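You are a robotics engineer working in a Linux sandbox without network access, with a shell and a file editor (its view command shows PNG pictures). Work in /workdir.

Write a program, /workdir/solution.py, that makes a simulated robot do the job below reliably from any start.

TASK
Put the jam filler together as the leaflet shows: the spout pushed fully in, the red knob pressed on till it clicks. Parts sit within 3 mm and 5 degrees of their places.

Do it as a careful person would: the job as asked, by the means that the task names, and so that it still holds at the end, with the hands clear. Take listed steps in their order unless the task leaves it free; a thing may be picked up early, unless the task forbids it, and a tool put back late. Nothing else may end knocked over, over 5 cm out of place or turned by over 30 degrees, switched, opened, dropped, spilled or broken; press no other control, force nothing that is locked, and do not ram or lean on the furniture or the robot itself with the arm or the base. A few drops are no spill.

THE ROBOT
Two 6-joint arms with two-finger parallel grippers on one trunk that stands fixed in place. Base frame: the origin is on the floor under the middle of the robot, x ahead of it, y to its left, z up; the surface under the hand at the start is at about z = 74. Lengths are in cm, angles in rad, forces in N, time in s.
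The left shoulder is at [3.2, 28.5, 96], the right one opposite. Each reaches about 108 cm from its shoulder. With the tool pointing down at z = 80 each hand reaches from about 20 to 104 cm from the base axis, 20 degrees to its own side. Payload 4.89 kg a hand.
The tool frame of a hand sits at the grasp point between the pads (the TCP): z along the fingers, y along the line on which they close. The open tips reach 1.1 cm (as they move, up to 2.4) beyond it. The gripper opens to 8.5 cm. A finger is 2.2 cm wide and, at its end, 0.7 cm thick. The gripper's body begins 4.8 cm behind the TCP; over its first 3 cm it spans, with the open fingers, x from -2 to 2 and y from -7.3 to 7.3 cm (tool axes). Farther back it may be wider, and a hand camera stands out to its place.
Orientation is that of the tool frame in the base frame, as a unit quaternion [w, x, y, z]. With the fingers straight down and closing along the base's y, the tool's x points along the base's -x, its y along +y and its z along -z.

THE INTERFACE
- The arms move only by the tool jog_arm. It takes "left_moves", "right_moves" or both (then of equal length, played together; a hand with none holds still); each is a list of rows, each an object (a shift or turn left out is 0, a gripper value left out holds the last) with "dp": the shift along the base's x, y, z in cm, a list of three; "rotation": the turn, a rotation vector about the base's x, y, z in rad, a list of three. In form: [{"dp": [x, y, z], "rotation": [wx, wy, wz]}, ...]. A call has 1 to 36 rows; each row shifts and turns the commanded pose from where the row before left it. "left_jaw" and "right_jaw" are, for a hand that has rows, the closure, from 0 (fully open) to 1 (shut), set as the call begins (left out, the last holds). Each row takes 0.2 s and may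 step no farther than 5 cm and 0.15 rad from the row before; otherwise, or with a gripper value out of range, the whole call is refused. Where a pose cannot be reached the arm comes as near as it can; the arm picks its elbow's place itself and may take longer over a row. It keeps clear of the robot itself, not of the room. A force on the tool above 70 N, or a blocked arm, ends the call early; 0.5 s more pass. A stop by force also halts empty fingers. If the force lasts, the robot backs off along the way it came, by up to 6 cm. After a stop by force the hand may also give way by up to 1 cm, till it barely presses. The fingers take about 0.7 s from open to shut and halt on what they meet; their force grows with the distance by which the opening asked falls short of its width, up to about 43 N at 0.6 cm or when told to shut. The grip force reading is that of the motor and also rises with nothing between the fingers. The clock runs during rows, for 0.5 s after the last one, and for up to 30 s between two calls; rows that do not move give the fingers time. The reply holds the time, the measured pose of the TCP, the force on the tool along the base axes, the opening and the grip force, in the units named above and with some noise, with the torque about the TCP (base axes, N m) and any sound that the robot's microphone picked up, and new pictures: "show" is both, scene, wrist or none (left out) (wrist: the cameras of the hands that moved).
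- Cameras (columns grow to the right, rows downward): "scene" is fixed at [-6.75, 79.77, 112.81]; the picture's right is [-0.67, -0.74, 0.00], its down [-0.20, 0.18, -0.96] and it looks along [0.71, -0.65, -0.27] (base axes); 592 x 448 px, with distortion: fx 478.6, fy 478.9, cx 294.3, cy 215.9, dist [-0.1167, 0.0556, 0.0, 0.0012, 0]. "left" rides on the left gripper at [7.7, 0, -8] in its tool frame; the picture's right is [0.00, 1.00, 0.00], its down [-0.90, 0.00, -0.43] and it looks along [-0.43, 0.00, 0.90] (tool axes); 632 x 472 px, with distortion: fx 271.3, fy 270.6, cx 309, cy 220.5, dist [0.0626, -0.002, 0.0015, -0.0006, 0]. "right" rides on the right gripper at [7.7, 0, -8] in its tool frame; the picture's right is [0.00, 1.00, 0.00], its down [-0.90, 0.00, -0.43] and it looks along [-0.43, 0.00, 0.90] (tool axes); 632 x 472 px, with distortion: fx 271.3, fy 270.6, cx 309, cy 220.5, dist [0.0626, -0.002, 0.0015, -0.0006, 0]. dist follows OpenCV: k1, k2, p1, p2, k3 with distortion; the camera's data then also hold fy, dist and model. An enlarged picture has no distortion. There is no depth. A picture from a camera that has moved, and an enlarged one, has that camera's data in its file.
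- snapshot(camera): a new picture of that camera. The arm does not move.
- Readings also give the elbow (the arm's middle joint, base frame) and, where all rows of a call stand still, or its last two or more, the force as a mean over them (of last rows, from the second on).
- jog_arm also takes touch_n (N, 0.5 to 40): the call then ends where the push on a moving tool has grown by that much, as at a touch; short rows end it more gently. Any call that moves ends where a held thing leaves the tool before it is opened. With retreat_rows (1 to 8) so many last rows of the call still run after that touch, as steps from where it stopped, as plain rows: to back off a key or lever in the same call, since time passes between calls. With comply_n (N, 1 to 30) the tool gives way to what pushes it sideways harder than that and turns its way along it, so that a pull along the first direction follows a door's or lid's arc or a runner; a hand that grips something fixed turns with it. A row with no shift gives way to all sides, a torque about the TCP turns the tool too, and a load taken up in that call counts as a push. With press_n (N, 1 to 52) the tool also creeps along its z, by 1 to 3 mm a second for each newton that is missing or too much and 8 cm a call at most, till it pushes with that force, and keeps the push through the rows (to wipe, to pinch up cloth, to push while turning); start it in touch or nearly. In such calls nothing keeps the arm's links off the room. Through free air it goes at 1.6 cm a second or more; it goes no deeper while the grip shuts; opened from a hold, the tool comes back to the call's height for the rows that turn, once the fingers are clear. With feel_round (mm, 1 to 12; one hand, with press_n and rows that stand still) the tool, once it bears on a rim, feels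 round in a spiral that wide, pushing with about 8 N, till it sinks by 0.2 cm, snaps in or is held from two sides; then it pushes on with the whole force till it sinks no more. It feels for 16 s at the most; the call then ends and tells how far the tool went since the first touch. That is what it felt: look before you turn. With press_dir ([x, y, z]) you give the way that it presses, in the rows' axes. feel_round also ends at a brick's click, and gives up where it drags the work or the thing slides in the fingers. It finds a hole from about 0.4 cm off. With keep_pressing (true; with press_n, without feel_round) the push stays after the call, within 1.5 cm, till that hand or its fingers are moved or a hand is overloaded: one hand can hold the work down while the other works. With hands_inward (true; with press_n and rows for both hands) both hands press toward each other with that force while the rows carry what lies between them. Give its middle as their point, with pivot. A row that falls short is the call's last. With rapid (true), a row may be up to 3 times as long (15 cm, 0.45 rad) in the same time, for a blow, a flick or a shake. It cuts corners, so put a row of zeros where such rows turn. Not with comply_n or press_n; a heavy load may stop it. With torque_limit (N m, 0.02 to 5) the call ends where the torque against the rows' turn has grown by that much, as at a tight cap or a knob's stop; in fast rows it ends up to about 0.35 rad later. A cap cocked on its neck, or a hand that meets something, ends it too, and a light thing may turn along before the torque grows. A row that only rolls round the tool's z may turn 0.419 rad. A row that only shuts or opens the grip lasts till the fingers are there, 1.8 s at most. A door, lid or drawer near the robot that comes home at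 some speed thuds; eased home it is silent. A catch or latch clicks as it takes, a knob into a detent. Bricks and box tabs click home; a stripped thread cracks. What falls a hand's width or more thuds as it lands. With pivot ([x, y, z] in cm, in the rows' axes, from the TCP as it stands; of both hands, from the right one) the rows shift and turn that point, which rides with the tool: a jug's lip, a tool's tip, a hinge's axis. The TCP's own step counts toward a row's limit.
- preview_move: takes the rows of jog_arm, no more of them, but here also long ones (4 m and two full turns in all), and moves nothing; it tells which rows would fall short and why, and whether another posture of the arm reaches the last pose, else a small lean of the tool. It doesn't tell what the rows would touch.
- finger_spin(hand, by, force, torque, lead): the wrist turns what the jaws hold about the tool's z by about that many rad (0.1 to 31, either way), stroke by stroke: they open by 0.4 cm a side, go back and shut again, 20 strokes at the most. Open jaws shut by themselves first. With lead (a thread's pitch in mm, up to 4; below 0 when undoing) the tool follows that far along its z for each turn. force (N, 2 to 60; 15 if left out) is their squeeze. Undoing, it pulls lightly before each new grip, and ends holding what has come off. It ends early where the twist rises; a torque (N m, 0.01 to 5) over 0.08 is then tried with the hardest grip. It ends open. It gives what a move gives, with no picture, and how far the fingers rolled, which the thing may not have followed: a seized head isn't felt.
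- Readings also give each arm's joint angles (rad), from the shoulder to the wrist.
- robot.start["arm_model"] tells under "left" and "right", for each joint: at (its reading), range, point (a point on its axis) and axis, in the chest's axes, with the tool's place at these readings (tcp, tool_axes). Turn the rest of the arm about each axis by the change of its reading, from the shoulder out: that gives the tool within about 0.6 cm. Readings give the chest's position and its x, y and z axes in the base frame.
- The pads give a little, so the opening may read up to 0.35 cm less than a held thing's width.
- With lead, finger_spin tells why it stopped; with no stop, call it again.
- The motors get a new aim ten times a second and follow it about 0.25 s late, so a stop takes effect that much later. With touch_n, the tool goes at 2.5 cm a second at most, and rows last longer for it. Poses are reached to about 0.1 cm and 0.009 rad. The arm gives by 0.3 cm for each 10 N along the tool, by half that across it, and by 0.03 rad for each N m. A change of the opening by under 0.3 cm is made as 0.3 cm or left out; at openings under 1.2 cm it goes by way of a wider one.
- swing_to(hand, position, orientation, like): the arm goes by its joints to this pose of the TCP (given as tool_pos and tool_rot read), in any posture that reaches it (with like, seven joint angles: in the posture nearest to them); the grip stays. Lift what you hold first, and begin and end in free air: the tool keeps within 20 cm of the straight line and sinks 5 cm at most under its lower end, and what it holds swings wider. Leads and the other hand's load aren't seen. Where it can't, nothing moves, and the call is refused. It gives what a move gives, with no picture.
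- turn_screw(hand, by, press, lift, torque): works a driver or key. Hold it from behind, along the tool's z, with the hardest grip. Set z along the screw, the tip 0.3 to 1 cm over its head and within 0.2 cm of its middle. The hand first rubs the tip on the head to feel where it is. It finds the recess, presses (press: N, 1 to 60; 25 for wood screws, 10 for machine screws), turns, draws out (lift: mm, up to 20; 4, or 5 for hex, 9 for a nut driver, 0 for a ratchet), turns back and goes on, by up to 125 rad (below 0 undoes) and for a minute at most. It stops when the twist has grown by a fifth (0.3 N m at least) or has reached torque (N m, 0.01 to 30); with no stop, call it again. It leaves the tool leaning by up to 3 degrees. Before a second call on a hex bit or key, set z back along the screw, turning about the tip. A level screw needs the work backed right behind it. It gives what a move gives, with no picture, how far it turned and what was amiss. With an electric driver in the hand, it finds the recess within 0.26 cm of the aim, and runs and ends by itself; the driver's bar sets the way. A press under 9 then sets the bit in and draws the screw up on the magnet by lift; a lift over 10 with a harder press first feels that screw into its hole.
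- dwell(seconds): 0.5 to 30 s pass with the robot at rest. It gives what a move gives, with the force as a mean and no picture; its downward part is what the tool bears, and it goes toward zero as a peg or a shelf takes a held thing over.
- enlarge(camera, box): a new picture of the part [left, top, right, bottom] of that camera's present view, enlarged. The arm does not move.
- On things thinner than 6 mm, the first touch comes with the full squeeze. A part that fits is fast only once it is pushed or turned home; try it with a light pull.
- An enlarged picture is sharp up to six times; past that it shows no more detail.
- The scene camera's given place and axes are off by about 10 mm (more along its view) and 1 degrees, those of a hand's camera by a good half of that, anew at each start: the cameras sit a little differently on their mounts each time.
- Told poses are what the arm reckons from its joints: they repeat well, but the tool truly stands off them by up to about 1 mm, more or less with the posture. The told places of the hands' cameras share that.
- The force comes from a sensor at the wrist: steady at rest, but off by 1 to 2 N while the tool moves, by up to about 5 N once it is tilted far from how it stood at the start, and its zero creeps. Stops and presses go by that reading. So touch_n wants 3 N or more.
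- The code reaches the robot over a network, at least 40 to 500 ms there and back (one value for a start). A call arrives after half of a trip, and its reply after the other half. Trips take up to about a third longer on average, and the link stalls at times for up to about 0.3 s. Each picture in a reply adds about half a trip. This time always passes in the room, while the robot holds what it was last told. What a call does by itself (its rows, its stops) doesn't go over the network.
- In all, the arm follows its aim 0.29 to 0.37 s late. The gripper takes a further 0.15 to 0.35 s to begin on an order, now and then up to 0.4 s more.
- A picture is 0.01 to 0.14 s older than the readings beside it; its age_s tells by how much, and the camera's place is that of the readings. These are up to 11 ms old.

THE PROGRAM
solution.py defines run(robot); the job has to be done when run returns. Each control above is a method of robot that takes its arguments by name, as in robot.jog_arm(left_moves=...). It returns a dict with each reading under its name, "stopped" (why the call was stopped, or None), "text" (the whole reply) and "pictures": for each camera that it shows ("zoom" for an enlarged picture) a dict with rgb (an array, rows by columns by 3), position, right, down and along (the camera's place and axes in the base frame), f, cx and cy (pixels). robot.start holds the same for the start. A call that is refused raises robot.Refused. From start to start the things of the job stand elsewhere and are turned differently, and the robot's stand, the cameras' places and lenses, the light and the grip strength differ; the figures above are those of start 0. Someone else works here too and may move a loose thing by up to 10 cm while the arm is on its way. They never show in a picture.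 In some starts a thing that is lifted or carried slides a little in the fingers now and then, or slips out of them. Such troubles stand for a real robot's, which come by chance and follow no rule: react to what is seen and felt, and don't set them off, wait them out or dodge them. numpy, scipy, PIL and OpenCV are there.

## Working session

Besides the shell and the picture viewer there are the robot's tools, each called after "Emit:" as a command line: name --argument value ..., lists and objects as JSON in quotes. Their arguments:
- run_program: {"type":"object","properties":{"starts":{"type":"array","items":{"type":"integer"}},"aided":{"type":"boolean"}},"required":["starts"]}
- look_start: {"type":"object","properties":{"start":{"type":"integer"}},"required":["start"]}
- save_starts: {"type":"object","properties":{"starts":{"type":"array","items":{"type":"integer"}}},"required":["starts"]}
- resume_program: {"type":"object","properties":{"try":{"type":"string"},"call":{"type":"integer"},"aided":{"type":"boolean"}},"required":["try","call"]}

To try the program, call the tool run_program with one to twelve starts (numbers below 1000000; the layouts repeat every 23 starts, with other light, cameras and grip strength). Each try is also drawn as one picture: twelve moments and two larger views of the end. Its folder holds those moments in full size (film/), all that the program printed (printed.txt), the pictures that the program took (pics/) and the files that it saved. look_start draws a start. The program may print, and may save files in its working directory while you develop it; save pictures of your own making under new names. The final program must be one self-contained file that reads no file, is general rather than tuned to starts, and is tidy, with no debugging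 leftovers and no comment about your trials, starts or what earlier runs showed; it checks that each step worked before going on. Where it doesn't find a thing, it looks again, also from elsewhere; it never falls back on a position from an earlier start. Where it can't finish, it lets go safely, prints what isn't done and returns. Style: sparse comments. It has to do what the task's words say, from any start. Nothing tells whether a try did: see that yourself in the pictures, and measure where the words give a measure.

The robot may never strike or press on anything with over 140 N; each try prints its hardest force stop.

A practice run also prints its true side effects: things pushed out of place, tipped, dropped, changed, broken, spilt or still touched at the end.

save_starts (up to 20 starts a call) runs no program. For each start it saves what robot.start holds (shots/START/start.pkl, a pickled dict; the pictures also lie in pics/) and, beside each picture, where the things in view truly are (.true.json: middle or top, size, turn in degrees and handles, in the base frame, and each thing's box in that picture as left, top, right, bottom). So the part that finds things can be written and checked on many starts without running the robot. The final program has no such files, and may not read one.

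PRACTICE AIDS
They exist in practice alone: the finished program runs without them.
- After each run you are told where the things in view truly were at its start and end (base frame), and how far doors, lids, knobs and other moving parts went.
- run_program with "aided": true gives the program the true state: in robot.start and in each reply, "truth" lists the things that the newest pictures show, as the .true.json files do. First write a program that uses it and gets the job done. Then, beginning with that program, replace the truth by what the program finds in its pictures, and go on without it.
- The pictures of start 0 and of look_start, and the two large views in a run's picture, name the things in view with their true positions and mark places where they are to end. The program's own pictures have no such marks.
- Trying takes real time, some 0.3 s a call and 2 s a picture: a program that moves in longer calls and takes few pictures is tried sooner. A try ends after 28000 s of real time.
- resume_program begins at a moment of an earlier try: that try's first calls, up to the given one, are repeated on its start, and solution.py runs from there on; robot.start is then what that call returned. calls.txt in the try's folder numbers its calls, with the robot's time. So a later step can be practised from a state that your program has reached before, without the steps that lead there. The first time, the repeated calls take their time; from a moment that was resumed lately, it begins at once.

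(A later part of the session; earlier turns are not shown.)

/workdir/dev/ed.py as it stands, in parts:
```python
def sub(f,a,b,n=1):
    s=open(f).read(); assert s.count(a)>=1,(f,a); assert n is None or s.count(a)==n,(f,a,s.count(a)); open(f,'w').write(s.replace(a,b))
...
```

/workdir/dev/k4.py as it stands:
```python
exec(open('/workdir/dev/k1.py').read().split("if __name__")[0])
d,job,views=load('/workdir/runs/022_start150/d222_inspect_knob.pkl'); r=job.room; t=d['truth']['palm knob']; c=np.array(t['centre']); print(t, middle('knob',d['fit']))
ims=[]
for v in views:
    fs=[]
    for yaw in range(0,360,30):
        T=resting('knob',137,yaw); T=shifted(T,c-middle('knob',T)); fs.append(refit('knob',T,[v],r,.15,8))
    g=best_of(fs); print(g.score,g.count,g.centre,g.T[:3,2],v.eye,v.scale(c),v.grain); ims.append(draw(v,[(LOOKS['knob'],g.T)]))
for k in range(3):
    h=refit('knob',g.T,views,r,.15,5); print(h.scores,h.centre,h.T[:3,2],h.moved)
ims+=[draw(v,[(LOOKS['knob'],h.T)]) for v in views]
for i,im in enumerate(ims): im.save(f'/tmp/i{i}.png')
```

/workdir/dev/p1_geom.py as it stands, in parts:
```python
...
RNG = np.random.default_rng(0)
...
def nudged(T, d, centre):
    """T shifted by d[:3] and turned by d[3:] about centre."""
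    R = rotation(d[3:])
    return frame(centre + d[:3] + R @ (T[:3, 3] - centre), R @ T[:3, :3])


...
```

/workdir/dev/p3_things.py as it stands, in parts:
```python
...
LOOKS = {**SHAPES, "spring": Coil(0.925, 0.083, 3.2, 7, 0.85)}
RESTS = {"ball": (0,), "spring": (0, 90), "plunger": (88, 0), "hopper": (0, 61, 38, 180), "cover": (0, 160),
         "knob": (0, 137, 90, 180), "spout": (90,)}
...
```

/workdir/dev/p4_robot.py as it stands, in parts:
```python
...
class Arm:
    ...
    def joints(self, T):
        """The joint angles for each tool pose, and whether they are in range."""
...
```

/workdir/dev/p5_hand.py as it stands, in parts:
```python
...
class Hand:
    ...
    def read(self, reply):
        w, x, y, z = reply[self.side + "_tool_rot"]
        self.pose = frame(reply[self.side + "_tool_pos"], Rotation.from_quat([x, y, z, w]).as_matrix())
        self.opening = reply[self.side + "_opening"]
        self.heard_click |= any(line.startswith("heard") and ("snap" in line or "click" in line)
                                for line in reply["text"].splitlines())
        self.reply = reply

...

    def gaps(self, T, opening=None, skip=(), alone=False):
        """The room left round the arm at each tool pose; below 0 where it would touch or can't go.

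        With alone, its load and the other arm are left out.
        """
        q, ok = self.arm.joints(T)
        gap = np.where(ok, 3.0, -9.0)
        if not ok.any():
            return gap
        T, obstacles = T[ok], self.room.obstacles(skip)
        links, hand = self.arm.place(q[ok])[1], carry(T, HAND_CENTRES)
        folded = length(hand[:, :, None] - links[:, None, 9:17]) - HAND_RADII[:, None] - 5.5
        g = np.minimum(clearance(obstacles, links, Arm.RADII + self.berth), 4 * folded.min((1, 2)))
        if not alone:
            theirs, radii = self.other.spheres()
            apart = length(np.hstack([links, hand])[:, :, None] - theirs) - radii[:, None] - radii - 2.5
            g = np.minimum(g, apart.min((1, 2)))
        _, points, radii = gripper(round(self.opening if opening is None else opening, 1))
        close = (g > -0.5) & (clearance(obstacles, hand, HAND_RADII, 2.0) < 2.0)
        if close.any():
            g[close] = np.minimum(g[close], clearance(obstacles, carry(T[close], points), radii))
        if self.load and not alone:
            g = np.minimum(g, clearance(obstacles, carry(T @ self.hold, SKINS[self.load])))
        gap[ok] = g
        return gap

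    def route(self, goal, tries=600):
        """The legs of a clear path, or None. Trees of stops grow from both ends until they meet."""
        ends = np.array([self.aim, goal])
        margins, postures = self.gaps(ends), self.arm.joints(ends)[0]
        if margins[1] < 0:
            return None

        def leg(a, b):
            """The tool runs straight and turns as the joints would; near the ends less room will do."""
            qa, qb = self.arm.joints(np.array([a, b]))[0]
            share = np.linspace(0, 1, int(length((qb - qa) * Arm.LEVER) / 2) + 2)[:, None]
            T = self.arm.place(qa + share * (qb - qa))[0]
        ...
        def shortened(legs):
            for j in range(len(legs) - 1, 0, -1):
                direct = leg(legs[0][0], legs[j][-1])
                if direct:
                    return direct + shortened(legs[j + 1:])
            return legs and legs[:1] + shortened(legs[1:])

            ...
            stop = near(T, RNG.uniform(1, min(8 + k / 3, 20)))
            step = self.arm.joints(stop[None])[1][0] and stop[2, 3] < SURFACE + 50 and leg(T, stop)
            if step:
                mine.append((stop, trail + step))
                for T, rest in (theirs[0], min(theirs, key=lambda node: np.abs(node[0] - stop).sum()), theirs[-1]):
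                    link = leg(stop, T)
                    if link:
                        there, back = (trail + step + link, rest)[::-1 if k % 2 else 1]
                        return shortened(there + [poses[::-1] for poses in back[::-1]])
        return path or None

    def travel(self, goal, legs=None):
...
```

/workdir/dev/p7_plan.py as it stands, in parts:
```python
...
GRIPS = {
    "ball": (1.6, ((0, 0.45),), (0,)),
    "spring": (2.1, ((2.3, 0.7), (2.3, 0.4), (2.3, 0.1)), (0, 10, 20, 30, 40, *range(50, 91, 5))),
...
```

```bash
cd /workdir; cat dev/p8_job.py
```

```text
# ---------------------------------------------------------------- the job

# Sight, turn of the picture, distance and spot in the picture for the looks that calibrate a camera.
CALIBRATION = (((0.15, 0, -1), 0, 34, (0, -0.3)), ((0.5, -0.2, -1), 70, 26, (0.5, -0.1)),
               ((0.6, 0.5, -1), 40, 28, (-0.5, -0.2)), ((0.9, 0, -1), 0, 24, (0, 0.1)),
               ((0.5, -0.6, -1), -60, 28, (0.45, -0.35)), ((0.4, 0, -1), -80, 25, (-0.5, 0)))


class Job:
    def __init__(self, robot):
        self.room = Room()
        self.left, self.right = self.hands = [Hand(robot, side, self.room) for side in ("left", "right")]
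        self.left.other, self.right.other = self.right, self.left
        self.scene = Camera(robot, "scene", np.eye(4))
        self.leads, self.done, self.clicked = {}, [], False

    # Looking

    def from_afar(self, point, radius):
        return self.scene.picture(np.eye(4), self.left.blinds() + self.right.blinds(), point, radius)

    def find_board(self):
        views = [hand.picture() for hand in self.hands]
        for hand, y, lean in ((self.right, -18, 20), (self.left, 8, 25), (self.right, -35, 30), (None, 0, 0)):
            stand = find_by_plate(STAND, views)
            if stand and stand.score > 0.15:
                self.room.board = self.room.pump = stand.T
                self.room.leaflet = find_leaflet(views, stand.T).T
                return
            if hand:
                hand.other.park()
                hand.travel(frame((58, y, 112), turn(Y, -lean) @ DOWN))
                views = [hand.picture(), views[0]]
        raise Trouble("the pump is not to be seen")

    def overview(self, hand, scatter=0.0):
        """Two wide views of the hand's side of the board."""
        hand.other.park()
        hand.jog(width=WIDE, still=1)
        views, flip = [], hand.arm.mirror * (1, -1, 1)
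        for point, eye in (((-5, 24, 0), (-18, 30, 38)), ((-5, 12, 0), (-18, 0, 38))):
            point, eye = apply(self.room.board, (flip * point, flip * eye))
            hand.face(point, 42, point - eye + scatter * RNG.normal(size=3) * (1, 1, 0), 0.15, (0, -0.25), Y)
            views.append(hand.picture(point, 24))
        return views

    def survey(self):
        """Find the board, learn how the cameras sit, and take stock of the parts."""
        room, wide, shots = self.room, [], []
        self.find_board()
        for hand in (self.right, self.left):
            wide += [(hand, view) for view in self.overview(hand)]
            barrel, flip = apply(room.pump, 5.5 * Z), hand.arm.mirror * (1, -1, 1)
            for sight, yaw, distance, spot in CALIBRATION:
                if hand.face(barrel, distance, flip * sight, 0.25, spot, turn(Z, flip[1] * yaw) @ Y, skip=("pump",)):
                    shots.append((hand, hand.picture(barrel, 6)))
        room.board = room.pump = calibrate(shots, room.pump)
        for hand, view in wide:
            view.remount(hand.camera.mount)
        room.surveyed = True
        self.take_stock([view for _, view in wide])
        self.left.park()
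        self.calibrate_scene()

    def get_bearings(self):
        for _ in range(4):
            try:
                return self.survey()
            except Trouble as trouble:
                print(trouble)
        raise Missing("the pump can't be made out")

    def calibrate_scene(self):
        room = self.room
        for shape, point, radius, leeway in ((STAND, (-4, 0, 0), 22, freedom(2, 1, 1)),
                                             (PUMP, (-1, 0, 4), 9, freedom(0.3, 0.1, 0.1))):
            view = self.from_afar(apply(room.pump, point), radius)
            view.screens = room.blinds(skip=("pump",))[1:]
            fit = best_of(Fit(shape, room.pump, [view], leeway, points=700) for _ in range(6))
            self.scene.mount = inverse(view.told) @ room.pump @ inverse(fit.T) @ view.T

    def assembly(self, names):
        return [(SHAPES[name], inverse(self.room.pump) @ self.room.parts[name]) for name in names if name in self.done]

    def find_pump(self):
        """Look for the pump anew; what is already fitted has gone with it."""
        room = self.room
        for scatter in (0, 5, 10):
            views = [view for hand in self.hands for view in self.overview(hand, scatter)]
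            fit = find_by_plate(Body(*PUMP.shapes, *self.assembly(("plunger", "hopper", "cover"))), views)
            if fit and fit.score > 0.2:
                room.parts.update({name: fit.T @ inverse(room.pump) @ room.parts[name] for name in self.done})
                room.pump = fit.T
                room.board = best_of(Fit(BOARD, T, views, freedom((0.5, 0.5, 0), 0, 1), points=700)
                                     for T in (room.board, fit.T)).T
                self.take_stock(views)
                return
        raise Missing("the pump is nowhere to be seen")

    def take_stock(self, views, wanted=None):
        """Bring the room up to date, and note where each loose part may be."""
        room = self.room
        room.leaflet = find_leaflet(views, room.board).T
        for name in [name for name in LIKELY if name not in self.done]:
            guesses = [room.parts.pop(name)] if name in room.parts else []
            guesses += [room.board @ HOLDERS[name]] if name in HOLDERS else []
            fits = [refit(name, T, views, room, 0.25, 2) for T in guesses]
            fits = sorted((fit for fit in fits if fit.score > LIKELY[name]), key=lambda fit: -fit.score)
            if not fits or name in (wanted, "spring"):
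                fits += search(name, views, room, enough=0.5)
            self.leads[name] = []
            for fit in fits:
                if all(length(fit.centre - middle(name, T)) > 2 for T in self.leads[name]):
                    self.leads[name].append(fit.T)
            if fits and (name == "spring" or fits[0].score > 0.7 * LIKELY[name]):
                room.parts[name] = fits[0].T

    def inspect(self, name, T):
        """A part's pose from two close views, if it is near T."""
        centre, radius = middle(name, T), SHAPES[name].radius
        marks = apply(T, SKINS[name][::12]) + 0.2 * Z
        views = []
        for hand in sorted(self.hands, key=lambda hand: abs(hand.arm.base[1] - centre[1] - 5)):
            for side in (-1, 1):
                if len(views) < 2:
                    hand.other.park()
                    sight = vec(0.45, 0.45 * side, -1)
                    if hand.face(centre, 18 + radius, sight, marks=marks, skip=(name,), most=0.6, unlike=views):
                        views.append(hand.picture(centre, radius + 1.5))
        fit = identify(name, T, views, self.room)
        return fit.T if len(fit.scores) == 2 and fit.score > SURE[name] and min(fit.scores) > 0.5 * SURE[name] else None

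    def locate(self, name):
        for attempt in range(4):
            if attempt:
                views = [view for hand in self.hands for view in self.overview(hand, 5 * (attempt - 1))]
                self.take_stock(views, name)
            known = [self.room.parts[name]] if name in self.room.parts and not attempt else []
            for T in known or self.leads.pop(name, [])[:3]:
                self.room.parts[name] = T
                T = self.inspect(name, T)
                if T is not None:
                    self.room.parts[name] = T
                    return
                del self.room.parts[name]
        raise Missing(f"the {name} is nowhere to be seen")

    def second_view(self, hand, name, T, point, radius):
        """A view of a part from afar or, where that is blocked, from the other hand."""
        other, marks = hand.other, apply(T, SKINS[name][::8])
        if other.facing is None or length(other.facing - point) > 3:
            eye = (self.scene.lens @ self.scene.mount)[:3, 3]
            seen = in_sight(marks, eye, self.room.blinds(skip=(name,)) + hand.blinds() + other.blinds(), 0.08)
            sight = other.arm.mirror * (0.4, 1, -0.7)
            if seen.mean() > 0.35 or not other.face(point, 30, sight, 0.6, marks=marks, skip=(name,), most=0.65):
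                return self.from_afar(point, radius)
        return other.picture(point, radius)

    def register(self, hand, views):
        """Set each view right by the pump in it."""
        room = self.room
        body = Body(*BARREL.shapes, *self.assembly(("hopper", "cover")))
        load = [(SHAPES[hand.load], hand.pose @ hand.hold)] if hand.load not in (None, "spring") else []
        found = missed = False
        for view in views:
            view.screens = room.blinds(skip=("pump", *{"hopper", "cover"} & set(self.done))) + load
            across = np.vstack([along(view.eye, apply(room.pump, 8 * Z) - view.eye)[:3, :2], np.zeros((3, 2))])
            fit = Fit(body, room.pump, [view], 0.25 * across, points=450)
            if fit.count > 30 and fit.score > 0.35:
                view.slide((room.pump - fit.T)[:3, 3])
                found = True
            missed |= fit.count > 80 and fit.score < 0.25
        if missed and not found:
            raise PumpMoved("the pump is not where it was")
        return views

    def seated(self, name):
        """Whether a look shows the part in its place."""
        room, seat = self.room, self.room.pump @ SEATS[name]
        hand = min(self.hands, key=lambda hand: length(hand.pose[:3, 3] - seat[:3, 3]))
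        hand.other.park()
        if name in ("ball", "spring"):
            mouth = apply(room.pump, 8.6 * Z)
            hand.face(mouth, 19, vec(0.17, 0, -1), 0.03, skip=("pump",))
            if not in_bore(name, *self.register(hand, [hand.picture(mouth, 3.5)]), room.pump):
                return False
            room.parts[name] = seat
            return True
        centre = middle(name, seat)
        point = centre - 2 * Z * (name != "spout")
        hand.face(centre, 24, hand.arm.mirror * (0.5, 0.5, -1), skip=(name, "pump"))
        views = self.register(hand, [hand.picture(point, 8), self.second_view(hand, name, seat, point, 8)])
        fit = best_of(refit(name, seat, views, room, *leeway) for leeway in ((0.12, 1.5), (0.3, 3), (0.8, 6)))
        if fit.score < SURE[name]:
            return False
        room.parts[name], off = fit.T, fit.centre - centre
        return length(off) < 0.3 and off @ seat[:3, 2] < 0.22 and angle(fit.T[:3, 2], seat[:3, 2]) < 5

    # Handling

    def pick(self, hand, grip, T):
        name, room = grip.name, self.room
        hand.other.park()
        hand.jog(width=grip.width + grip.spare, still=1)
        hand.travel(shifted(T, -grip.spare * RUN_UP * T[:3, 2]))
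        part = room.parts[name]
        if name == "spring" and (T @ grip.hold)[:3, 2] @ part[:3, 2] < 0:
            part = part @ FLIP
        view = hand.picture(middle(name, part), SHAPES[name].radius + 1)
        view.screens = room.blinds(skip=(name,))
        leeway = freedom((0.2, 0.2, 0.02), 0, 30 * (name == "spring"), part[:3, 2])
        fit = best_of(Fit(LOOKS[name], part, [view], leeway) for _ in range(2))
        if fit.score < 0.8 * SURE[name]:
            raise Trouble(f"the {name} is not where it was")
        T = shifted(T, fit.centre - middle(name, part))
        room.parts[name], way = fit.T, room.way_out(name, fit.T)
        hand.jog([shifted(T, -0.7 * grip.spare * RUN_UP * T[:3, 2])], pace=1.0)
        if hand.jog([T], pace=0.5, touch_n=5, still=1) and length((hand.pose - T)[:3, 3]) > 0.3:
            hand.jog([shifted(hand.aim, -3 * T[:3, 2])], pace=1.0)
            raise Trouble(f"the fingers met something on their way to the {name}")
        hand.jog(width=0, still=3)
        hand.width = grip.width
        if not 0.45 * grip.width < hand.opening < grip.width + 0.5:
            hand.width = max(hand.opening, grip.width)
            hand.let_go()
            raise Trouble(f"the fingers missed the {name}")
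        del room.parts[name]
        hand.load, hand.hold = name, motion(inverse(T) @ fit.T, grip.hold) @ inverse(T) @ fit.T
        if hand.jog([shifted(hand.aim, way)], pace=0.5, touch_n=12):
            raise Trouble(f"the {name} does not come free")

    def set_down(self, hand, goal):
        hand.jog([shifted(goal.approach(hand), -0.7 * Z)], pace=0.15, touch_n=4, still=2)
        self.room.parts[hand.load] = hand.pose @ hand.hold
        hand.let_go()

    def lead_in(self, name, back):
        """The part's pose that far back from its seat; the cover and the knob go by the plunger's pin."""
        room = self.room
        T = room.pump @ SEATS[name] @ frame(back * Z)
        if name in ("cover", "knob"):
            pin = apply(room.parts["plunger"], 12.6 * Z)
            share = min(back / ENTRIES[name][0], 1) if name == "cover" else 1
            T = shifted(T, share * (pin - T[:3, 3]) * (1, 1, 0))
        return T

    def sight_load(self, hand, entry, closely):
        """See how the load lies in the fingers; it may have slid, or swung about the line between the pads."""
        name, room, held = hand.load, self.room, hand.pose @ hand.hold
        point, radius = self.lead_in(name, entry + 1)[:3, 3], max(4, SHAPES[name].radius)
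        second = self.second_view(hand, name, held, point, radius) if closely else self.from_afar(point, radius)
        views = self.register(hand, [hand.picture(point, radius), second])
        fits = [refit(name, held, views, room, *leeway) for leeway in ((0.1, 1), (0.3, 3))]
        if name in ("plunger", "spout"):
            fits += [refit(name, best_of(fits).T @ frame(by * Z), views, room, 0.25, 1) for by in (-0.7, 0.7, -1.4, 1.4)]
        fit = next(fit for fit in fits if fit.score > best_of(fits).score - 0.03)
        if fit.score < 1.3 * SURE[name]:
            pads = apply(hand.pose, (fingertip(hand.width) - 0.8) * Z)
            seeds = (nudged(held, np.r_[0, 0, 0, a * hand.pose[:3, 1]], pads) for a in np.arange(-4, 5) * 0.2)
            other = best_of(refit(name, T, views, room, 0.6, 5) for T in seeds)
            if other.score > max(1.15 * fit.score, 0.4) and other.count > 0.6 * fit.count:
                fit = other
        if max(fit.scores, default=0) < 0.8 * SURE[name]:
            raise Trouble(f"the {name} can't be made out in the fingers")
        hand.hold = inverse(hand.pose) @ fit.T
        if name in ("cover", "knob") and closely:
            room.parts[name] = fit.T
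            plunger = refit("plunger", room.parts["plunger"], views, room, 0.06, 0.6)
            del room.parts[name]
            if plunger.score > 0.8 * SURE["plunger"]:
                room.parts["plunger"] = plunger.T

    def bring(self, hand):
        """Carry the load to where it can go straight in."""
        name = hand.load
        goal = seat_goal(name, self.room)
        for _ in range(3):
            hold = hand.hold
            goal.approach(hand)
            self.sight_load(hand, ENTRIES[name][0], False)
            if angle(hold[:3, 2], hand.hold[:3, 2]) < 6 and length((hold - hand.hold)[:3, 3]) < 1:
                hand.jog([hand.bringing(self.lead_in(name, entry + 0.8)) for entry in ENTRIES[name]],
                         pace=0.5, still=2, touch_n=6)
                return
        raise Trouble(f"the {name} keeps sliding in the fingers")

    def align(self, hand, entry):
        """Hold the load just short of its entry, in line by sight."""
        for _ in range(4):
            self.sight_load(hand, entry, True)
            goal = hand.bringing(self.lead_in(hand.load, entry + 0.8))
            change = difference(goal, hand.pose)
            if length(change[3:]) > 0.2:
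                break
            hand.jog([goal], pace=0.5, still=2, touch_n=6)
            if length(change[:3]) < 0.5 and length(change[3:]) < 0.05:
                return
        raise Trouble(f"the {hand.load} won't come into line")

    def push(self, hand, entry, release):
        """Slide the load in from its entry, feeling round where it catches; whether it went far enough."""
        name = hand.load
        seat = self.lead_in(name, 0)

        def short_by():
            return (hand.pose @ hand.hold - seat)[:3, 3] @ seat[:3, 2] - RELEASES[name][-1]

        beyond = 0 if release > 0.5 else 0.35 if name == "spout" else 0.25
        stops = [back for back in (entry + 0.3, entry - 1.5) if back > release + 0.5] + [release - beyond]
        stopped = hand.jog([hand.bringing(self.lead_in(name, back)) for back in stops], pace=0.15, touch_n=6, still=3)
        if stopped and short_by() > 0.2:
            hand.jog(still=3, press_n=7, feel_round=3, press_dir=(-seat[:3, 2]).tolist())
        return short_by() < 0.25

    def insert(self, hand):
        name, entry = hand.load, ENTRIES[hand.load][-1]
        self.bring(hand)
        hand.heard_click = False
        for _ in range(3):
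            self.align(hand, entry)
            ends = np.array([hand.bringing(self.lead_in(name, back)) for back in RELEASES[name]])
            free = np.flatnonzero(hand.gaps(ends, skip=(name,), alone=True) > -0.1)
            if not len(free):
                raise Trouble(f"the {name} has slid too far in the fingers")
            if self.push(hand, entry, RELEASES[name][free[0]]):
                self.room.parts[name] = self.lead_in(name, 0)
                hand.let_go()
                self.clicked = hand.heard_click
                return
            hand.jog([hand.bringing(self.lead_in(name, entry + 1.0))], pace=0.5, still=2)
        raise Trouble(f"the {name} does not go in")

    def press_knob(self):
        """Press on the knob's top with the shut fingers until it clicks."""
        top = apply(self.room.parts["knob"], 3.1 * Z)
        options = []
        for hand, lean in itertools.product(self.hands, (0, 10, -10, 20, -20)):
            hold = frame((-np.sign(lean), 0, fingertip(0)), turn(Y, 180 - lean))
            T, prices = Goal(frame(top) @ SPINS, np.zeros(len(SPINS)), 3 * Z).ranked(hand, "knob", hold, 0, 0)
            options.append((prices[0] + abs(lean) / 20, hand, T[0]))
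        price, hand, T = min(options, key=lambda option: option[0])
        if price == np.inf:
            raise Trouble("no way to press the knob")
        hand.other.park()
        hand.travel(shifted(T, 3 * Z))
        hand.jog(width=0.15, still=2)
        hand.heard_click = False
        for force in (22, 30, 40):
            hand.jog([shifted(T, 0.6 * Z)], pace=0.6, still=1)
            stopped = hand.jog([shifted(T, -(0.3 + 0.065 * force) * Z)], pace=0.1, touch_n=force, still=2)
            self.clicked = hand.heard_click or bool(stopped and force == 40)
            if self.clicked:
                break
        hand.jog([shifted(T, 3 * Z)], pace=1.0)

    def lay_out(self, name):
        goal = rest_goal(name, self.room)
        plan = choose(name, self.hands, self.room, goal)
        if not plan:
            raise Trouble(f"the {name} can't be taken where it lies")
        self.pick(*plan)
        self.set_down(plan[0], goal)

    def add(self, name):
        """Put a part in, if need be after laying it where it can be taken in a way that serves."""
        for _ in range(4):
            self.locate(name)
            plan = choose(name, self.hands, self.room, seat_goal(name, self.room))
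            if plan:
                self.pick(*plan)
                return self.insert(plan[0])
            self.lay_out(name)
        raise Trouble(f"no grip on the {name} serves")

    def look_ahead(self, name):
        """Lay a part within reach now if the stack on the pump would later be in the arms' way."""
        room, parts = self.room, self.room.parts
        if name not in parts:
            return
        try:
            goal = rest_goal(name, room)
            room.parts = {**parts, **{other: room.pump @ SEATS[other] for other in ("plunger", "hopper", "cover")}}
            plan = choose(name, self.hands, room, goal)
            room.parts = parts
            if not plan:
                self.locate(name)
                self.lay_out(name)
        except Trouble as trouble:
            print(trouble)
            self.empty_hands()

    def fitted(self, name):
        if name == "knob" and not self.clicked:
            if not self.seated(name):
                return False
            self.press_knob()
        return self.seated(name) and (name != "knob" or self.clicked)

    def empty_hands(self):
        for hand in self.hands:
            for _ in range(3):
                try:
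                    if hand.load:
                        hand.other.park()
                        way = self.room.way_out(hand.load, hand.pose @ hand.hold)
                        hand.jog([shifted(hand.aim, way)], pace=0.5, touch_n=10)
                        self.set_down(hand, rest_goal(hand.load, self.room))
                except Trouble as trouble:
                    print(trouble)
            if hand.load:
                hand.load = None
                hand.jog([shifted(hand.aim, (SURFACE - hand.aim[2, 3]) * Z)], pace=0.3, touch_n=4)
                hand.let_go()

    def fit(self, name):
        """Fit one part. After a mishap it may be in place all the same, so look first."""
        trouble = None
        for _ in range(7):
            try:
                if isinstance(trouble, PumpMoved):
                    self.find_pump()
                if not (trouble and self.fitted(name)):
                    self.add(name)
                    if not self.fitted(name):
                        raise Trouble(f"the {name} does not sit in its place")
                self.done.append(name)
                return
            except Trouble as error:
                trouble = error
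                print(trouble)
                self.empty_hands()
        raise Trouble(f"the {name} could not be fitted")


def run(robot):
    job = Job(robot)
    try:
        job.get_bearings()
        for name in SHAPES:
            if name == "plunger":
                job.look_ahead("knob")
            job.fit(name)
    except (Trouble, Missing, robot.Refused) as trouble:
        print(f"Stopped: {trouble}. Not fitted: {', '.join(name for name in SHAPES if name not in job.done)}.")
    for step in (job.empty_hands, job.left.park, job.right.park):
        try:
            step()
        except (Trouble, robot.Refused) as trouble:
            print(trouble)
```

```bash
cd /workdir; cat dev/xdbg.py; cat /tmp/k4.py; cat dev/k1.py; cat dev/ed.py; cat dev/build.sh; cat dev/lg.py
```

```text
import time as _time, pickle as _pickle
_NAMES={'ball':'valve ball','spring':'return spring','plunger':'plunger','hopper':'jam hopper','cover':'hopper cover','knob':'palm knob','spout':'filling spout'}
_S=dict(truth={},n=0,t0=_time.time(),log=[],fits=[],job=None,t=0)
np.set_printoptions(suppress=True,linewidth=200,precision=2)
def _r(x,n=2): return np.round(np.array(x,float),n).tolist()
_print=print
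def _say(*a):
    with open('dbg.txt','a') as f: _print(f"[{_S['n']} {_S['t']:.0f}s]",*a,file=f)
def print(*a): _print(*a); _say('!!',*a)
def _err(name,T):
    t=_S['truth'].get(_NAMES[name])
    if not t: return ''
    return f"err{_r(middle(name,T)-t['centre'])} tilt {angle(T[:3,2],Z):.0f}/{t['tilt']}"
class _Tap:
    def __init__(s,r): s.r=r; s.start=r.start; s.Refused=r.Refused
    def __getattr__(s,k):
        def f(**a):
            out=getattr(s.r,k)(**a); _S['n']+=1; _S['t']=out.get('time_s',_S['t'])
            for t in out.get('truth') or []: _S['truth'][t['name']]=t
            h=[l for l in out['text'].splitlines() if l.startswith(('heard','the ','hardest'))]
            if k=='jog_arm':
                sd='left' if 'left_moves' in a else 'right'
                if out['stopped'] or h: _say('   jog',sd,'F',out[sd+'_ft_force'],'open',out[sd+'_opening'],(out['stopped'] or '').replace('the force on the tool changed by as much as was asked','touch').split(';')[0][:110],h)
            return out
        return f
_Fit=Fit
class Fit(_Fit):
    def __init__(s,*a,**k): _Fit.__init__(s,*a,**k); _S['fits'].append(s)
def _overlay(tag,views,items):
    ims=[]
    for v in views:
        im=v.rgb.copy(); keep=v.screens
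        for (sh,T),col in zip(items,((0,255,0),(255,0,255),(0,255,255))):
            v.screens=[x for x in keep if x[0] is not sh and sh is not BARREL]
            for a in v.outline(sh,T,7/v.scale(T[:3,3]))[1]: cv2.circle(im,(int(a[0]*16),int(a[1]*16)),12,col,-1,cv2.LINE_AA,4)
        v.screens=keep
        ims.append(cv2.resize(im,(632,472)))
    cv2.imwrite(f"o{_S['n']:03d}_{tag}.jpg",np.hstack(ims)[...,::-1])
def _wrap(cls,name,after,before=None):
    f=getattr(cls,name)
    def g(*a,**k):
        if before: before(*a,**k)
        n=len(_S['fits']); out=f(*a,**k); after(out,_S['fits'][n:],*a,**k); return out
    setattr(cls,name,g)
def _best(fits,name): return best_of(f for f in fits if f.shape is LOOKS[name])
def _insp(out,fits,job,name,T):
    f=min(fits,key=lambda fit:(0.55 * SURE[name] - fit.score) * fit.count); _say('inspect',name,out is not None,_r(f.scores),_r(f.centre-job.room.board[:3,3],1),_r(f.T[:3,2]),_err(name,f.T),'alt',_r(max([g.score for g in fits if angle(g.T[:3,2],f.T[:3,2])>30],default=0)))
    if f.views: _overlay('inspect_'+name,f.views,[(LOOKS[name],f.T)])
    if f.views and (name in('knob','spring') or out is None or f.score<.45): _dump('inspect_'+name,job,f.views,T=T,fit=f.T)
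_wrap(Job,'inspect',_insp)
def _watch(out,fits,job,hand,*a):
    _S['watch']=out; _say('  watch',[(_r(f.score),f.count,_r((f.T-job.room.pump)[:3,3])) for f in fits[:2]],'other' if hand.other.facing is not None else '')
_wrap(Job,'register',_watch,lambda job,hand,views:_S.update(watch=views))
def _dump(tag,job,views,**k):
    r=job.room; _pickle.dump(dict(views=[(cv2.imencode('.png',v.rgb)[1],v.f,v.c,v.T) for v in views],hands=[(h.pose,h.opening) for h in job.hands],board=r.board,pump=r.pump,leaflet=r.leaflet,parts=r.parts,truth=_S['truth'],**k),open(f"d{_S['n']:03d}_{tag}.pkl",'wb'))
def _stock(out,fits,job,views,wanted=None):
    _say('stock',{n:(_r(middle(n,T)-job.room.board[:3,3],1),round(angle(T[:3,2],Z))) for n,T in job.room.parts.items() if n not in job.done})
    _say('  likely',{n:_r(max([f.score for f in fits if f.shape is LOOKS[n] and length(f.centre-middle(n,T))<.01],default=0)) for n,T in job.room.parts.items() if n not in job.done})
    for v in views: v.screens=[]
    _overlay('stock',views,[(Body(*[(SHAPES[n],T) for n,T in job.room.parts.items()]),np.eye(4)),(STAND,job.room.pump)])
_wrap(Job,'take_stock',_stock)
def _scene(out,fits,job):
    a,b=best_of(fits[:6]),best_of(fits[6:12]); _say('scene',_r([f.score for f in fits]),_r(difference(job.scene.mount,np.eye(4)),3),'pump',_r(job.room.pump[:3,3]))
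    _overlay('scene',a.views,[(a.shape,a.T)])
_wrap(Job,'calibrate_scene',_scene)
def _pick0(job,hand,g,T):
    a=g.hold[:3,2]; _say(f"plan {g.name}:{hand.side} w{g.width} th{np.degrees(np.arctan2(a[0],-a[2])):.0f} sp{g.spare:.0f} p{g.price:.1f} z{_r(T[:3,2],1)}")
def _pick(out,fits,job,hand,g,T):
    f=best_of(fits); _say('picked',_r(f.score),'moved',_r(f.freedom[:3]@f.moved),'open',hand.opening,hand.reply[hand.side+'_gripper_force']); _overlay('pick_'+g.name,f.views,[(LOOKS[g.name],f.T)])
_wrap(Job,'pick',_pick,_pick0)
def _sight0(job,hand,*a): _S['hold']=hand.hold
def _sight(out,fits,job,hand,entry,closely):
    name=hand.load; f=min((f for f in fits if f.shape is LOOKS[name]),key=lambda f:np.abs(f.T-hand.pose@hand.hold).sum()); d=difference(hand.hold,_S['hold'])
    _say('aligned',name,_r(f.scores),'dhold',_r(d[:3]),_r(angle(hand.hold[:3,2],_S['hold'][:3,2]),1),_err(name,f.T),'close' if closely else 'far')
    if name in('ball','spring','plunger') and closely: _dump('align_'+name,job,f.views,T=hand.pose@_S['hold'],fit=f.T)
    _overlay('align_'+name,f.views,[(LOOKS[name],f.T),(BARREL,job.room.pump)])
_wrap(Job,'sight_load',_sight,_sight0)
_wrap(Job,'push',lambda out,fits,job,hand,e,r:_say('pushed',out,'release',r,'at',_r((hand.pose@hand.hold-job.lead_in(hand.load,0))[:3,3]),'F',hand.reply[hand.side+'_ft_force']),lambda job,hand,e,r:_say('  ready off',_r((hand.pose@hand.hold-job.lead_in(hand.load,e+.8))[:3,3])))
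def _seated(out,fits,job,name):
    f=_best(fits,name); seat=job.room.pump@SEATS[name]
    if name in('ball','spring'):
        v=_S['watch'][0]; _pickle.dump((v.rgb,v.f,v.c,v.T,job.room.pump),open(f"bore_{name}_{_S['n']}.pkl",'wb')); _overlay('seated_'+name,[v],[]); _say('seated',name,out,_err(name,seat))
    else:
        _say('seated',name,out,_r(f.scores),_r(f.centre-middle(name,seat)),_r(angle(f.T[:3,2],seat[:3,2]),1),_err(name,f.T)); _overlay('seated_'+name,f.views,[(LOOKS[name],f.T)])
_wrap(Job,'seated',_seated)
_wrap(Job,'press_knob',lambda out,fits,job:_say('pressed',job.clicked))
_wrap(Job,'set_down',lambda out,fits,job,*a:_say('set down'))
_jog=Hand.jog
def _jog2(self,poses=(),*a,**k):
    out=_jog(self,poses,*a,**k)
    if len(poses) and not out:
        e=difference(self.pose,poses[-1])
        if length(e[:3])>.13 or length(e[3:])>.012: _say('   miss',self.side,_r(e[:3]),_r(e[3:],3),len(poses),k)
    return out
Hand.jog=_jog2
class Trouble(Trouble):
    def __init__(s,*a):
        Exception.__init__(s,*a)
        if _S['fits'] and _S['fits'][-1].views: f=_S['fits'][-1]; _overlay('trouble',f.views,[(f.shape,f.T)]); _say('  last fit',_r(f.scores))
class PumpMoved(Trouble): pass
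_run=run
def run(robot):
    _run(_Tap(robot)); _say('end')
exec(open('/workdir/dev/k1.py').read().split("if __name__")[0])
import time
np.set_printoptions(precision=2,suppress=True,linewidth=160)
d,job,views=load('runs/028_start169/d168_align_plunger.pkl'); room=job.room
job=Job(FakeRobot(169)); job.room.__dict__.update(room.__dict__); room=job.room
for n in('plunger','hopper'): room.parts[n]=room.pump@SEATS[n]
R,L=job.right,job.left
pic=json.load(open('runs/028_start169/pics/251_zoom.json')); pic2=json.load(open('runs/028_start169/pics/252_zoom.json'))
if length(np.array(pic['position'])-room.pump[:3,3])>50: pic=pic2
pic['rgb']=None
T=View.camera(pic)@inverse(R.camera.lens); print(T)
R.pose=R.aim=T; R.opening=5.3; L.pose=L.aim=frame(L.arm.base + L.arm.mirror * (34, 10, 12), DOWN); L.opening=8.5
q,ok=R.arm.joints(T[None]); print(q,ok,R.gaps(T[None]))
def parts(T):
    q,ok=R.arm.joints(T[None]); links=R.arm.place(q)[1]; hand=carry(T[None],HAND_CENTRES)
    folded=length(hand[:, :, None] - links[:, None, 9:17]) - HAND_RADII[:, None] - 5.5
    _,p,r=gripper(5.3); ob=room.obstacles()
    return ok,q[0],'links',np.array([clearance([o],links,Arm.RADII+1)[0] for o in ob]),'fold',folded.min().round(2),'grip',np.array([clearance([o],carry(T[None],p),r)[0] for o in ob])
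print(list(room.parts))
for v in (0*Z,Z,2*Z,-T[:3,2],-2*T[:3,2],-4*T[:3,2]): print(*parts(shifted(T,v)))
home=frame(R.arm.base + R.arm.mirror * (34, 10, 12), DOWN)
for k in range(3):
    t0=time.time(); r=R.route(home); print(r and len(r),time.time()-t0)
exec(open('/workdir/dev/off.py').read())
class FakeRobot:
    def __init__(s,i=0): s.start=pickle.load(open(f'/workdir/shots/{i}/start.pkl','rb')); s.Refused=KeyError
def load(f):
    d=pickle.load(open(f,'rb')); job=Job(FakeRobot()); r=job.room
    r.board,r.pump,r.leaflet,r.parts,r.surveyed=d['board'],d['pump'],d['leaflet'],dict(d['parts']),True
    for h,(p,o) in zip(job.hands,d['hands']): h.pose=h.aim=p; h.opening=o
    views=[]
    for png,f_,c,T in d['views']:
        views.append(View(dict(rgb=cv2.imdecode(png,1),f=f_,cx=c[0],cy=c[1],position=T[:3,3],right=T[:3,0],down=T[:3,1],along=T[:3,2])))
    return d,job,views
if __name__=='__main__':
    d,job,views=load(sys.argv[1]); r=job.room; r.parts['knob']=d['fit']
    hand,g,T=choose('knob',job.hands,r,seat_goal('knob',r))
    print(hand.side,T.round(2)); q=hand.arm.joints(T[None])[0]; print(q.round(2))
    L=hand.arm.place(q)[1][0]
    for p,rad in zip(L,Arm.RADII): print(p.round(1),rad,{n:round(float(SHAPES[n].distance(apply(inverse(P),p))-rad),1) for n,P in r.parts.items() if n in('plunger','cover','hopper')})
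def sub(f,a,b,n=1):
    s=open(f).read(); assert s.count(a)>=1,(f,a); assert n is None or s.count(a)==n,(f,a,s.count(a)); open(f,'w').write(s.replace(a,b))
def between(f,a,b,new):
    s=open(f).read(); i=s.index(a); j=s.index(b,i) if b else len(s); open(f,'w').write(s[:i]+new+s[j:])
#!/bin/sh
cd /workdir/dev; cat p[0-9]_*.py "$@" > ../solution.py; python3 -m py_compile ../solution.py
import sys,re,os,glob
# lg.py rundir... : only the unusual lines
for d in sys.argv[1:]:
    f=d+'/dbg.txt' if os.path.exists(d+'/dbg.txt') else d+'/printed.txt'
    print('==',d.split('/')[-1]); out=[]
    for l in open(f):
        l=l.rstrip()
        if not l.strip(): continue
        nums=lambda key:[float(x) for x in re.search(key+r' ?\[([^\]]*)\]',l).group(1).split(',') if x.strip()]
        big=lambda key,t: key+'[' in l.replace(key+' [',key+'[') and max(map(abs,nums(key)))>t
        if 'watch' in l or ' scene' in l or 'likely' in l or ('ready' in l and not big('off',.13)): continue
        if ' stock' in l: l=l[:l.index('stock')+5]+' '+','.join(re.findall(r"'(\w+)'",l))
        elif 'inspect' in l and 'True' in l:
            if min(nums('True'))>(.17 if 'spring' in l else .4) and not big('err',.35): continue
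        elif 'seated' in l and 'True' in l: continue
        elif 'plan' in l:
            if re.search(r'p0\.[0-3]|hopper.*th-40|spout.*th60',l): continue
        elif 'picked' in l:
            if float(l.split('picked')[1].split()[0])>.22 and not big('moved',.35): continue
        elif 'aligned' in l:
            if min(nums('aligned \w+'))>(.17 if 'spring' in l else .35) and not big('err',.25) and not big('dhold',.35): continue
        elif 'pushed True' in l or 'pressed True' in l: continue
        elif ' miss ' in l:
            if 'touch_n' in l or not big(r'miss \w+'.replace(r'\w+','left' if 'left' in l else 'right'),.25): continue
        elif ' jog ' in l and ('snap' in l or re.search(r'row (1[5-9]|[23]\d).*touch',l)): continue
        print(l.replace('stopped in ','').replace(', ',',')[:170])
```

```bash
cd /workdir/dev; cat > /tmp/e1.py <<'EOF'
exec(open('/workdir/dev/ed.py').read())
sub('p7_plan.py','"ball": (1.6, ((0, 0.45),), (0,)),','"ball": (1.6, ((0, 0.45), (0, 0.3), (0, 0.15)), (0,)),')
sub('p5_hand.py','''    def gaps(self, T, opening=None, skip=(), alone=False):
        """The room left round the arm at each tool pose; below 0 where it would touch or can't go.

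        With alone, its load and the other arm are left out.
        """
        q, ok = self.arm.joints(T)
''','''    def gaps(self, T, opening=None, skip=(), alone=False, anyhow=False):
        """The room left round the arm at each tool pose; below 0 where it would touch or can't go.

        With alone, its load and the other arm are left out; with anyhow, the joints' ranges.
        """
        q, ok = self.arm.joints(T)
        ok |= anyhow
''')
sub('p5_hand.py','''    def route(self, goal, tries=600):
        """The legs of a clear path, or None. Trees of stops grow from both ends until they meet."""
        ends = np.array([self.aim, goal])
''','''    def way_into_range(self):
        """A short clear leg that brings the joints into their ranges, if they have left them."""
        if not self.arm.joints(self.aim[None])[1][0]:
            least = min(self.gaps(self.aim[None], anyhow=True)[0], 0.5) - 0.1
            for size in np.linspace(0.5, 8, 600):
                d = size * RNG.normal(size=6) * np.repeat((1, 0.04), 3)
                T = np.array([nudged(self.aim, share * d, self.aim[:3, 3]) for share in np.linspace(0, 1, 13)])
                if self.gaps(T[-1:])[0] > least and (self.gaps(T, anyhow=True) > least).all():
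                    return [T]
        return []

    def route(self, goal, tries=600):
        """The legs of a clear path, or None. Trees of stops grow from both ends until they meet."""
        first = self.way_into_range()
        ends = np.array([first[0][-1] if first else self.aim, goal])
''')
sub('p5_hand.py','''                        return shortened(there + [poses[::-1] for poses in back[::-1]])
        return path or None
''','''                        return first + shortened(there + [poses[::-1] for poses in back[::-1]])
        return first + path if path else None
''')
sub('p3_things.py','"plunger": (88, 0)','"plunger": (93, 0)')
EOF
python3 /tmp/e1.py; ./build.sh; cd ..; cat dev/off.py; python3 -W ignore /tmp/k4.py 2>&1 | tail -8; ls runs/028_start169/*.pkl
```

```text
import sys,json,glob,pickle,os
for f in sorted(glob.glob('/workdir/dev/p[0-9]_*.py')): exec(compile(open(f).read(),f,'exec'))
from PIL import Image
sys.path.insert(0,'/workdir/dev')
from mont import mont
def loadpic(path):
    d=json.load(open(path[:-4]+'.json')); d['rgb']=np.array(Image.open(path).convert('RGB')); return d
def draw(v,items,step=.12,col=(0,255,0)):
    im=v.rgb.copy()
    for shape,T in items:
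        p,uv,n=v.outline(shape,T,step)
        for a in uv: cv2.circle(im,(int(a[0]*16),int(a[1]*16)),12,col,-1,cv2.LINE_AA,4)
    return Image.fromarray(im)
from scipy.spatial import cKDTree
def joint(build,P,sig,views,hands,mounts,msig=(.6,.012),vsig=(.02,.0005),sched=(12,8,6,4,3,2,1.5,1.2,1,1),step=.15,verbose=True):
    """build(P)->(shape,T); sig: dict of prior sigmas; mounts dict hand->T (updated if msig)"""
    P=dict(P); keys=[k for k in P if sig.get(k,0)>0]; H=sorted(set(hands)); mounts=dict(mounts)
    dv=[np.eye(4) for v in views]
    nk=len(keys); n=nk+6*len(H)+6*len(views)
    S=np.r_[[sig[k] for k in keys],np.tile(np.repeat(msig,3),len(H)),np.tile(np.repeat(vsig,3),len(views))]+1e-9
    tot=np.zeros(n)
    for sigma in sched:
        cache={}
        Js,St,Of=[],[],[]
        for i,(v,h) in enumerate(zip(views,hands)):
            v.remount(mounts[h]@dv[i])
            tag=getattr(v,'tag',None)
            if tag not in cache:
                b=(lambda p:build(p,tag)) if tag else build
                cache[tag]=b(P),[b({**P,k:P[k]+1e-3}) if not tag or k.startswith(tag+'_') else None for k in keys]
            (shape,T),pert=cache[tag]
            step=12/v.scale(apply(T,shape.centre))*.6
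            p,uv,nr=v.outline(shape,T,step)
            J=np.zeros((len(p),n))
            for j,pp in enumerate(pert):
                if pp is None: continue
                s2,T2=pp
                q=apply(T2,s2.edges(apply(inverse(T2),v.eye),step)[0])
                d,ix=cKDTree(q).query(p)
                J[:,j]=np.where(d<.02,((v.project(q[ix])-uv)*nr).sum(1)/1e-3,0)
            G=-v.slopes(p,nr,v.eye); G=np.hstack([G[:,:3]@v.R,G[:,3:]@v.R])
            J[:,nk+6*H.index(h):][:,:6]=G
            Gc=-v.slopes(p,nr,p.mean(0)+0*v.eye)
            J[:,nk+6*len(H)+6*i:][:,:6]=G
            st,of=v.crossings(uv,nr,int(4*sigma+6)); Js.append(J);St.append(st);Of.append(of)
        J,st,of=np.vstack(Js)*S,np.vstack(St),np.vstack(Of); d=np.zeros(n)
        for it in range(10):
            miss=of-(J@d)[:,None]; pull=st*np.exp(-.5*(miss/sigma)**2); pk=np.arange(len(J)),pull.argmax(1); w=pull[pk]/max(1,sigma)**2*.3
            d+=np.linalg.solve(J.T@(J*w[:,None])+np.eye(n),J.T@(w*miss[pk])-tot-d)
        tot+=d; d=d*S
        for j,k in enumerate(keys): P[k]+=d[j]
        for j,h in enumerate(H): e=d[nk+6*j:][:6]; mounts[h]=mounts[h]@frame(e[:3],rotation(e[3:]))
        for i in range(len(views)): e=d[nk+6*len(H)+6*i:][:6]; dv[i]=dv[i]@frame(e[:3],rotation(e[3:]))
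    for i,(v,h) in enumerate(zip(views,hands)): v.remount(mounts[h]@dv[i])
    if verbose:
        print('score',pull[pk].mean().round(3),{k:round(float(P[k]),3) for k in keys})
        if msig[0]>0:
            for h in H: print(h,np.round(difference(mounts[h],np.eye(4)),4))
            print('view err',np.round([difference(x,np.eye(4))[:3] for x in dv],3).tolist())
    return P,mounts
np.set_printoptions(suppress=True,linewidth=160)
def undist(p):
    K=np.array([[p['f'],0,p['cx']],[0,p.get('fy',p['f']),p['cy']],[0,0,1]]); K2=K.copy(); K2[1,1]=K[0,0]
    return dict(p,rgb=cv2.undistort(np.ascontiguousarray(p['rgb']),K,np.array(p['dist']),None,K2))
def start_views(i):
    st=pickle.load(open(f'/workdir/shots/{i}/start.pkl','rb')); vs=[]
    for s in ('left','right'):
        w,x,y,z=st[s+'_tool_rot']; T=frame(st[s+'_tool_pos'],Rotation.from_quat([x,y,z,w]).as_matrix())
        vs.append(View(undist(st['pictures'][s]),blinds=[(gripper(8.5)[0],T)]))
    return st,vs
from tab import things
NAMES={'ball':'valve ball','spring':'return spring','plunger':'plunger','hopper':'jam hopper','cover':'hopper cover','knob':'palm knob','spout':'filling spout'}
def load_survey(d):
    log,truth,O,pump,mounts=pickle.load(open(d+'/log.pkl','rb'))
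    V=lambda p:View(p,mounts[p['hand']],[(gripper(8.5)[0],p['tool'])])
    room=Room(); room.board=room.pump=pump; room.surveyed=True
    return room,truth,[V(p) for p in log if p['tag']=='survey'],[V(p) for p in log if p['tag']=='start']
[False] [-0.05  1.56  0.    0.22  0.41  0.21] links [3. 3. 3. 3. 3. 3. 3. 3. 3. 3. 3.] fold 8.83 grip [3.   3.   2.02 3.   3.   3.   3.   3.   3.   0.09 2.8 ]
[False] [-0.05  1.55  0.    0.21  0.41  0.21] links [3. 3. 3. 3. 3. 3. 3. 3. 3. 3. 3.] fold 8.83 grip [ 3.    3.    2.43  3.    3.    3.    3.    3.    3.   -0.1   2.93]
[False] [-0.06  1.57  0.    0.23  0.42  0.21] links [3. 3. 3. 3. 3. 3. 3. 3. 3. 3. 3.] fold 8.81 grip [3.   3.   2.14 3.   3.   3.   3.   3.   3.   1.25 3.  ]
[False] [-0.08  1.57  0.    0.22  0.43  0.2 ] links [3. 3. 3. 3. 3. 3. 3. 3. 3. 3. 3.] fold 8.79 grip [3.   3.   3.   3.   3.   3.   3.   3.   3.   1.84 3.  ]
[False] [-0.1   1.57  0.    0.21  0.45  0.19] links [3. 3. 3. 3. 3. 3. 3. 3. 3. 3. 3.] fold 8.75 grip [3. 3. 3. 3. 3. 3. 3. 3. 3. 3. 3.]
None 13.022867441177368
3 0.48633599281311035
3 5.81868839263916
runs/028_start169/bore_ball_65.pkl
runs/028_start169/bore_spring_92.pkl
runs/028_start169/d059_align_ball.pkl
runs/028_start169/d071_inspect_spring.pkl
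runs/028_start169/d085_align_spring.pkl
runs/028_start169/d114_inspect_plunger.pkl
runs/028_start169/d168_align_plunger.pkl
```

```bash
cd /workdir; sed -n '195,206p' runs/028_start169/calls.txt | cut -c1-260; grep -n "^\[\(18[6-9]\|19[0-9]\|20[0-3]\) " runs/028_start169/dbg.txt | cut -c1-220
```

```text
195 541.3 s enlarge
196 545.6 s jog_arm
197 549.5 s jog_arm
198 551.0 s jog_arm
199 553.3 s jog_arm
200 560.4 s enlarge
201 560.6 s enlarge
202 590.7 s enlarge
203 590.9 s enlarge
204 619.0 s enlarge
205 619.2 s enlarge
206 649.4 s enlarge
72:[188 520s] picked 0.68 moved [-0.06, -0.03, -0.02] open 4.09 28.7
73:[190 532s]    miss right [-0.09, -0.0, 0.16] [-0.005, 0.005, -0.001] 51 {'pace': 3.0}
74:[192 532s]   watch [(0.68, 93, [0.04, 0.03, 0.01]), (0.47, 39, [0.0, -0.02, 0.03])] 
75:[192 532s] aligned hopper [0.72, 0.65] dhold [-0.12, 0.03, -0.15] 5.3 err[0.07, 0.01, -0.09] tilt 5/5 far
76:[195 541s]   watch [(0.71, 164, [0.06, 0.04, 0.01]), (0.68, 312, [0.01, 0.0, 0.01])] 
77:[195 541s] aligned hopper [0.66, 0.65] dhold [0.01, -0.03, 0.02] 0.2 err[0.05, -0.05, -0.07] tilt 0/0 close
78:[196 546s]   ready off [-0.06, 0.04, -0.03]
79:[197 550s]    jog right F [-1.2, -2.0, -1.4] open 4.03 stopped in row 17 (right hand): touch []
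80:[197 550s] pushed True release 0.4 at [0.01, -0.03, 0.5] F [-1.2, -2.0, -1.4]
81:[199 553s]    miss right [-0.16, -0.0, 0.01] [-0.005, -0.003, -0.005] 1 {'pace': 1.0, 'touch_n': 8}
82:[201 553s]   watch [(0.73, 202, [0.06, 0.05, 0.04]), (0.71, 237, [0.01, 0.0, 0.01])] 
83:[201 553s] seated hopper True [0.69, 0.59] [0.07, -0.04, 0.0] 0.2 err[-0.03, -0.04, -0.04] tilt 0/0
84:[201 553s]   last fit [0.69, 0.59]
85:[201 553s] !! no clear way for the right arm
86:[203 553s]   watch [(0.64, 211, [0.06, 0.05, 0.04]), (0.64, 176, [-0.0, -0.0, 0.0])] 
87:[203 553s] seated cover False [0.28, 0.3] [-0.04, -0.19, -0.35] 0.7 err[13.86, 16.21, 13.91] tilt 1/0
88:[203 553s]   last fit [0.27, 0.23]
89:[203 553s] !! no clear way for the right arm
```

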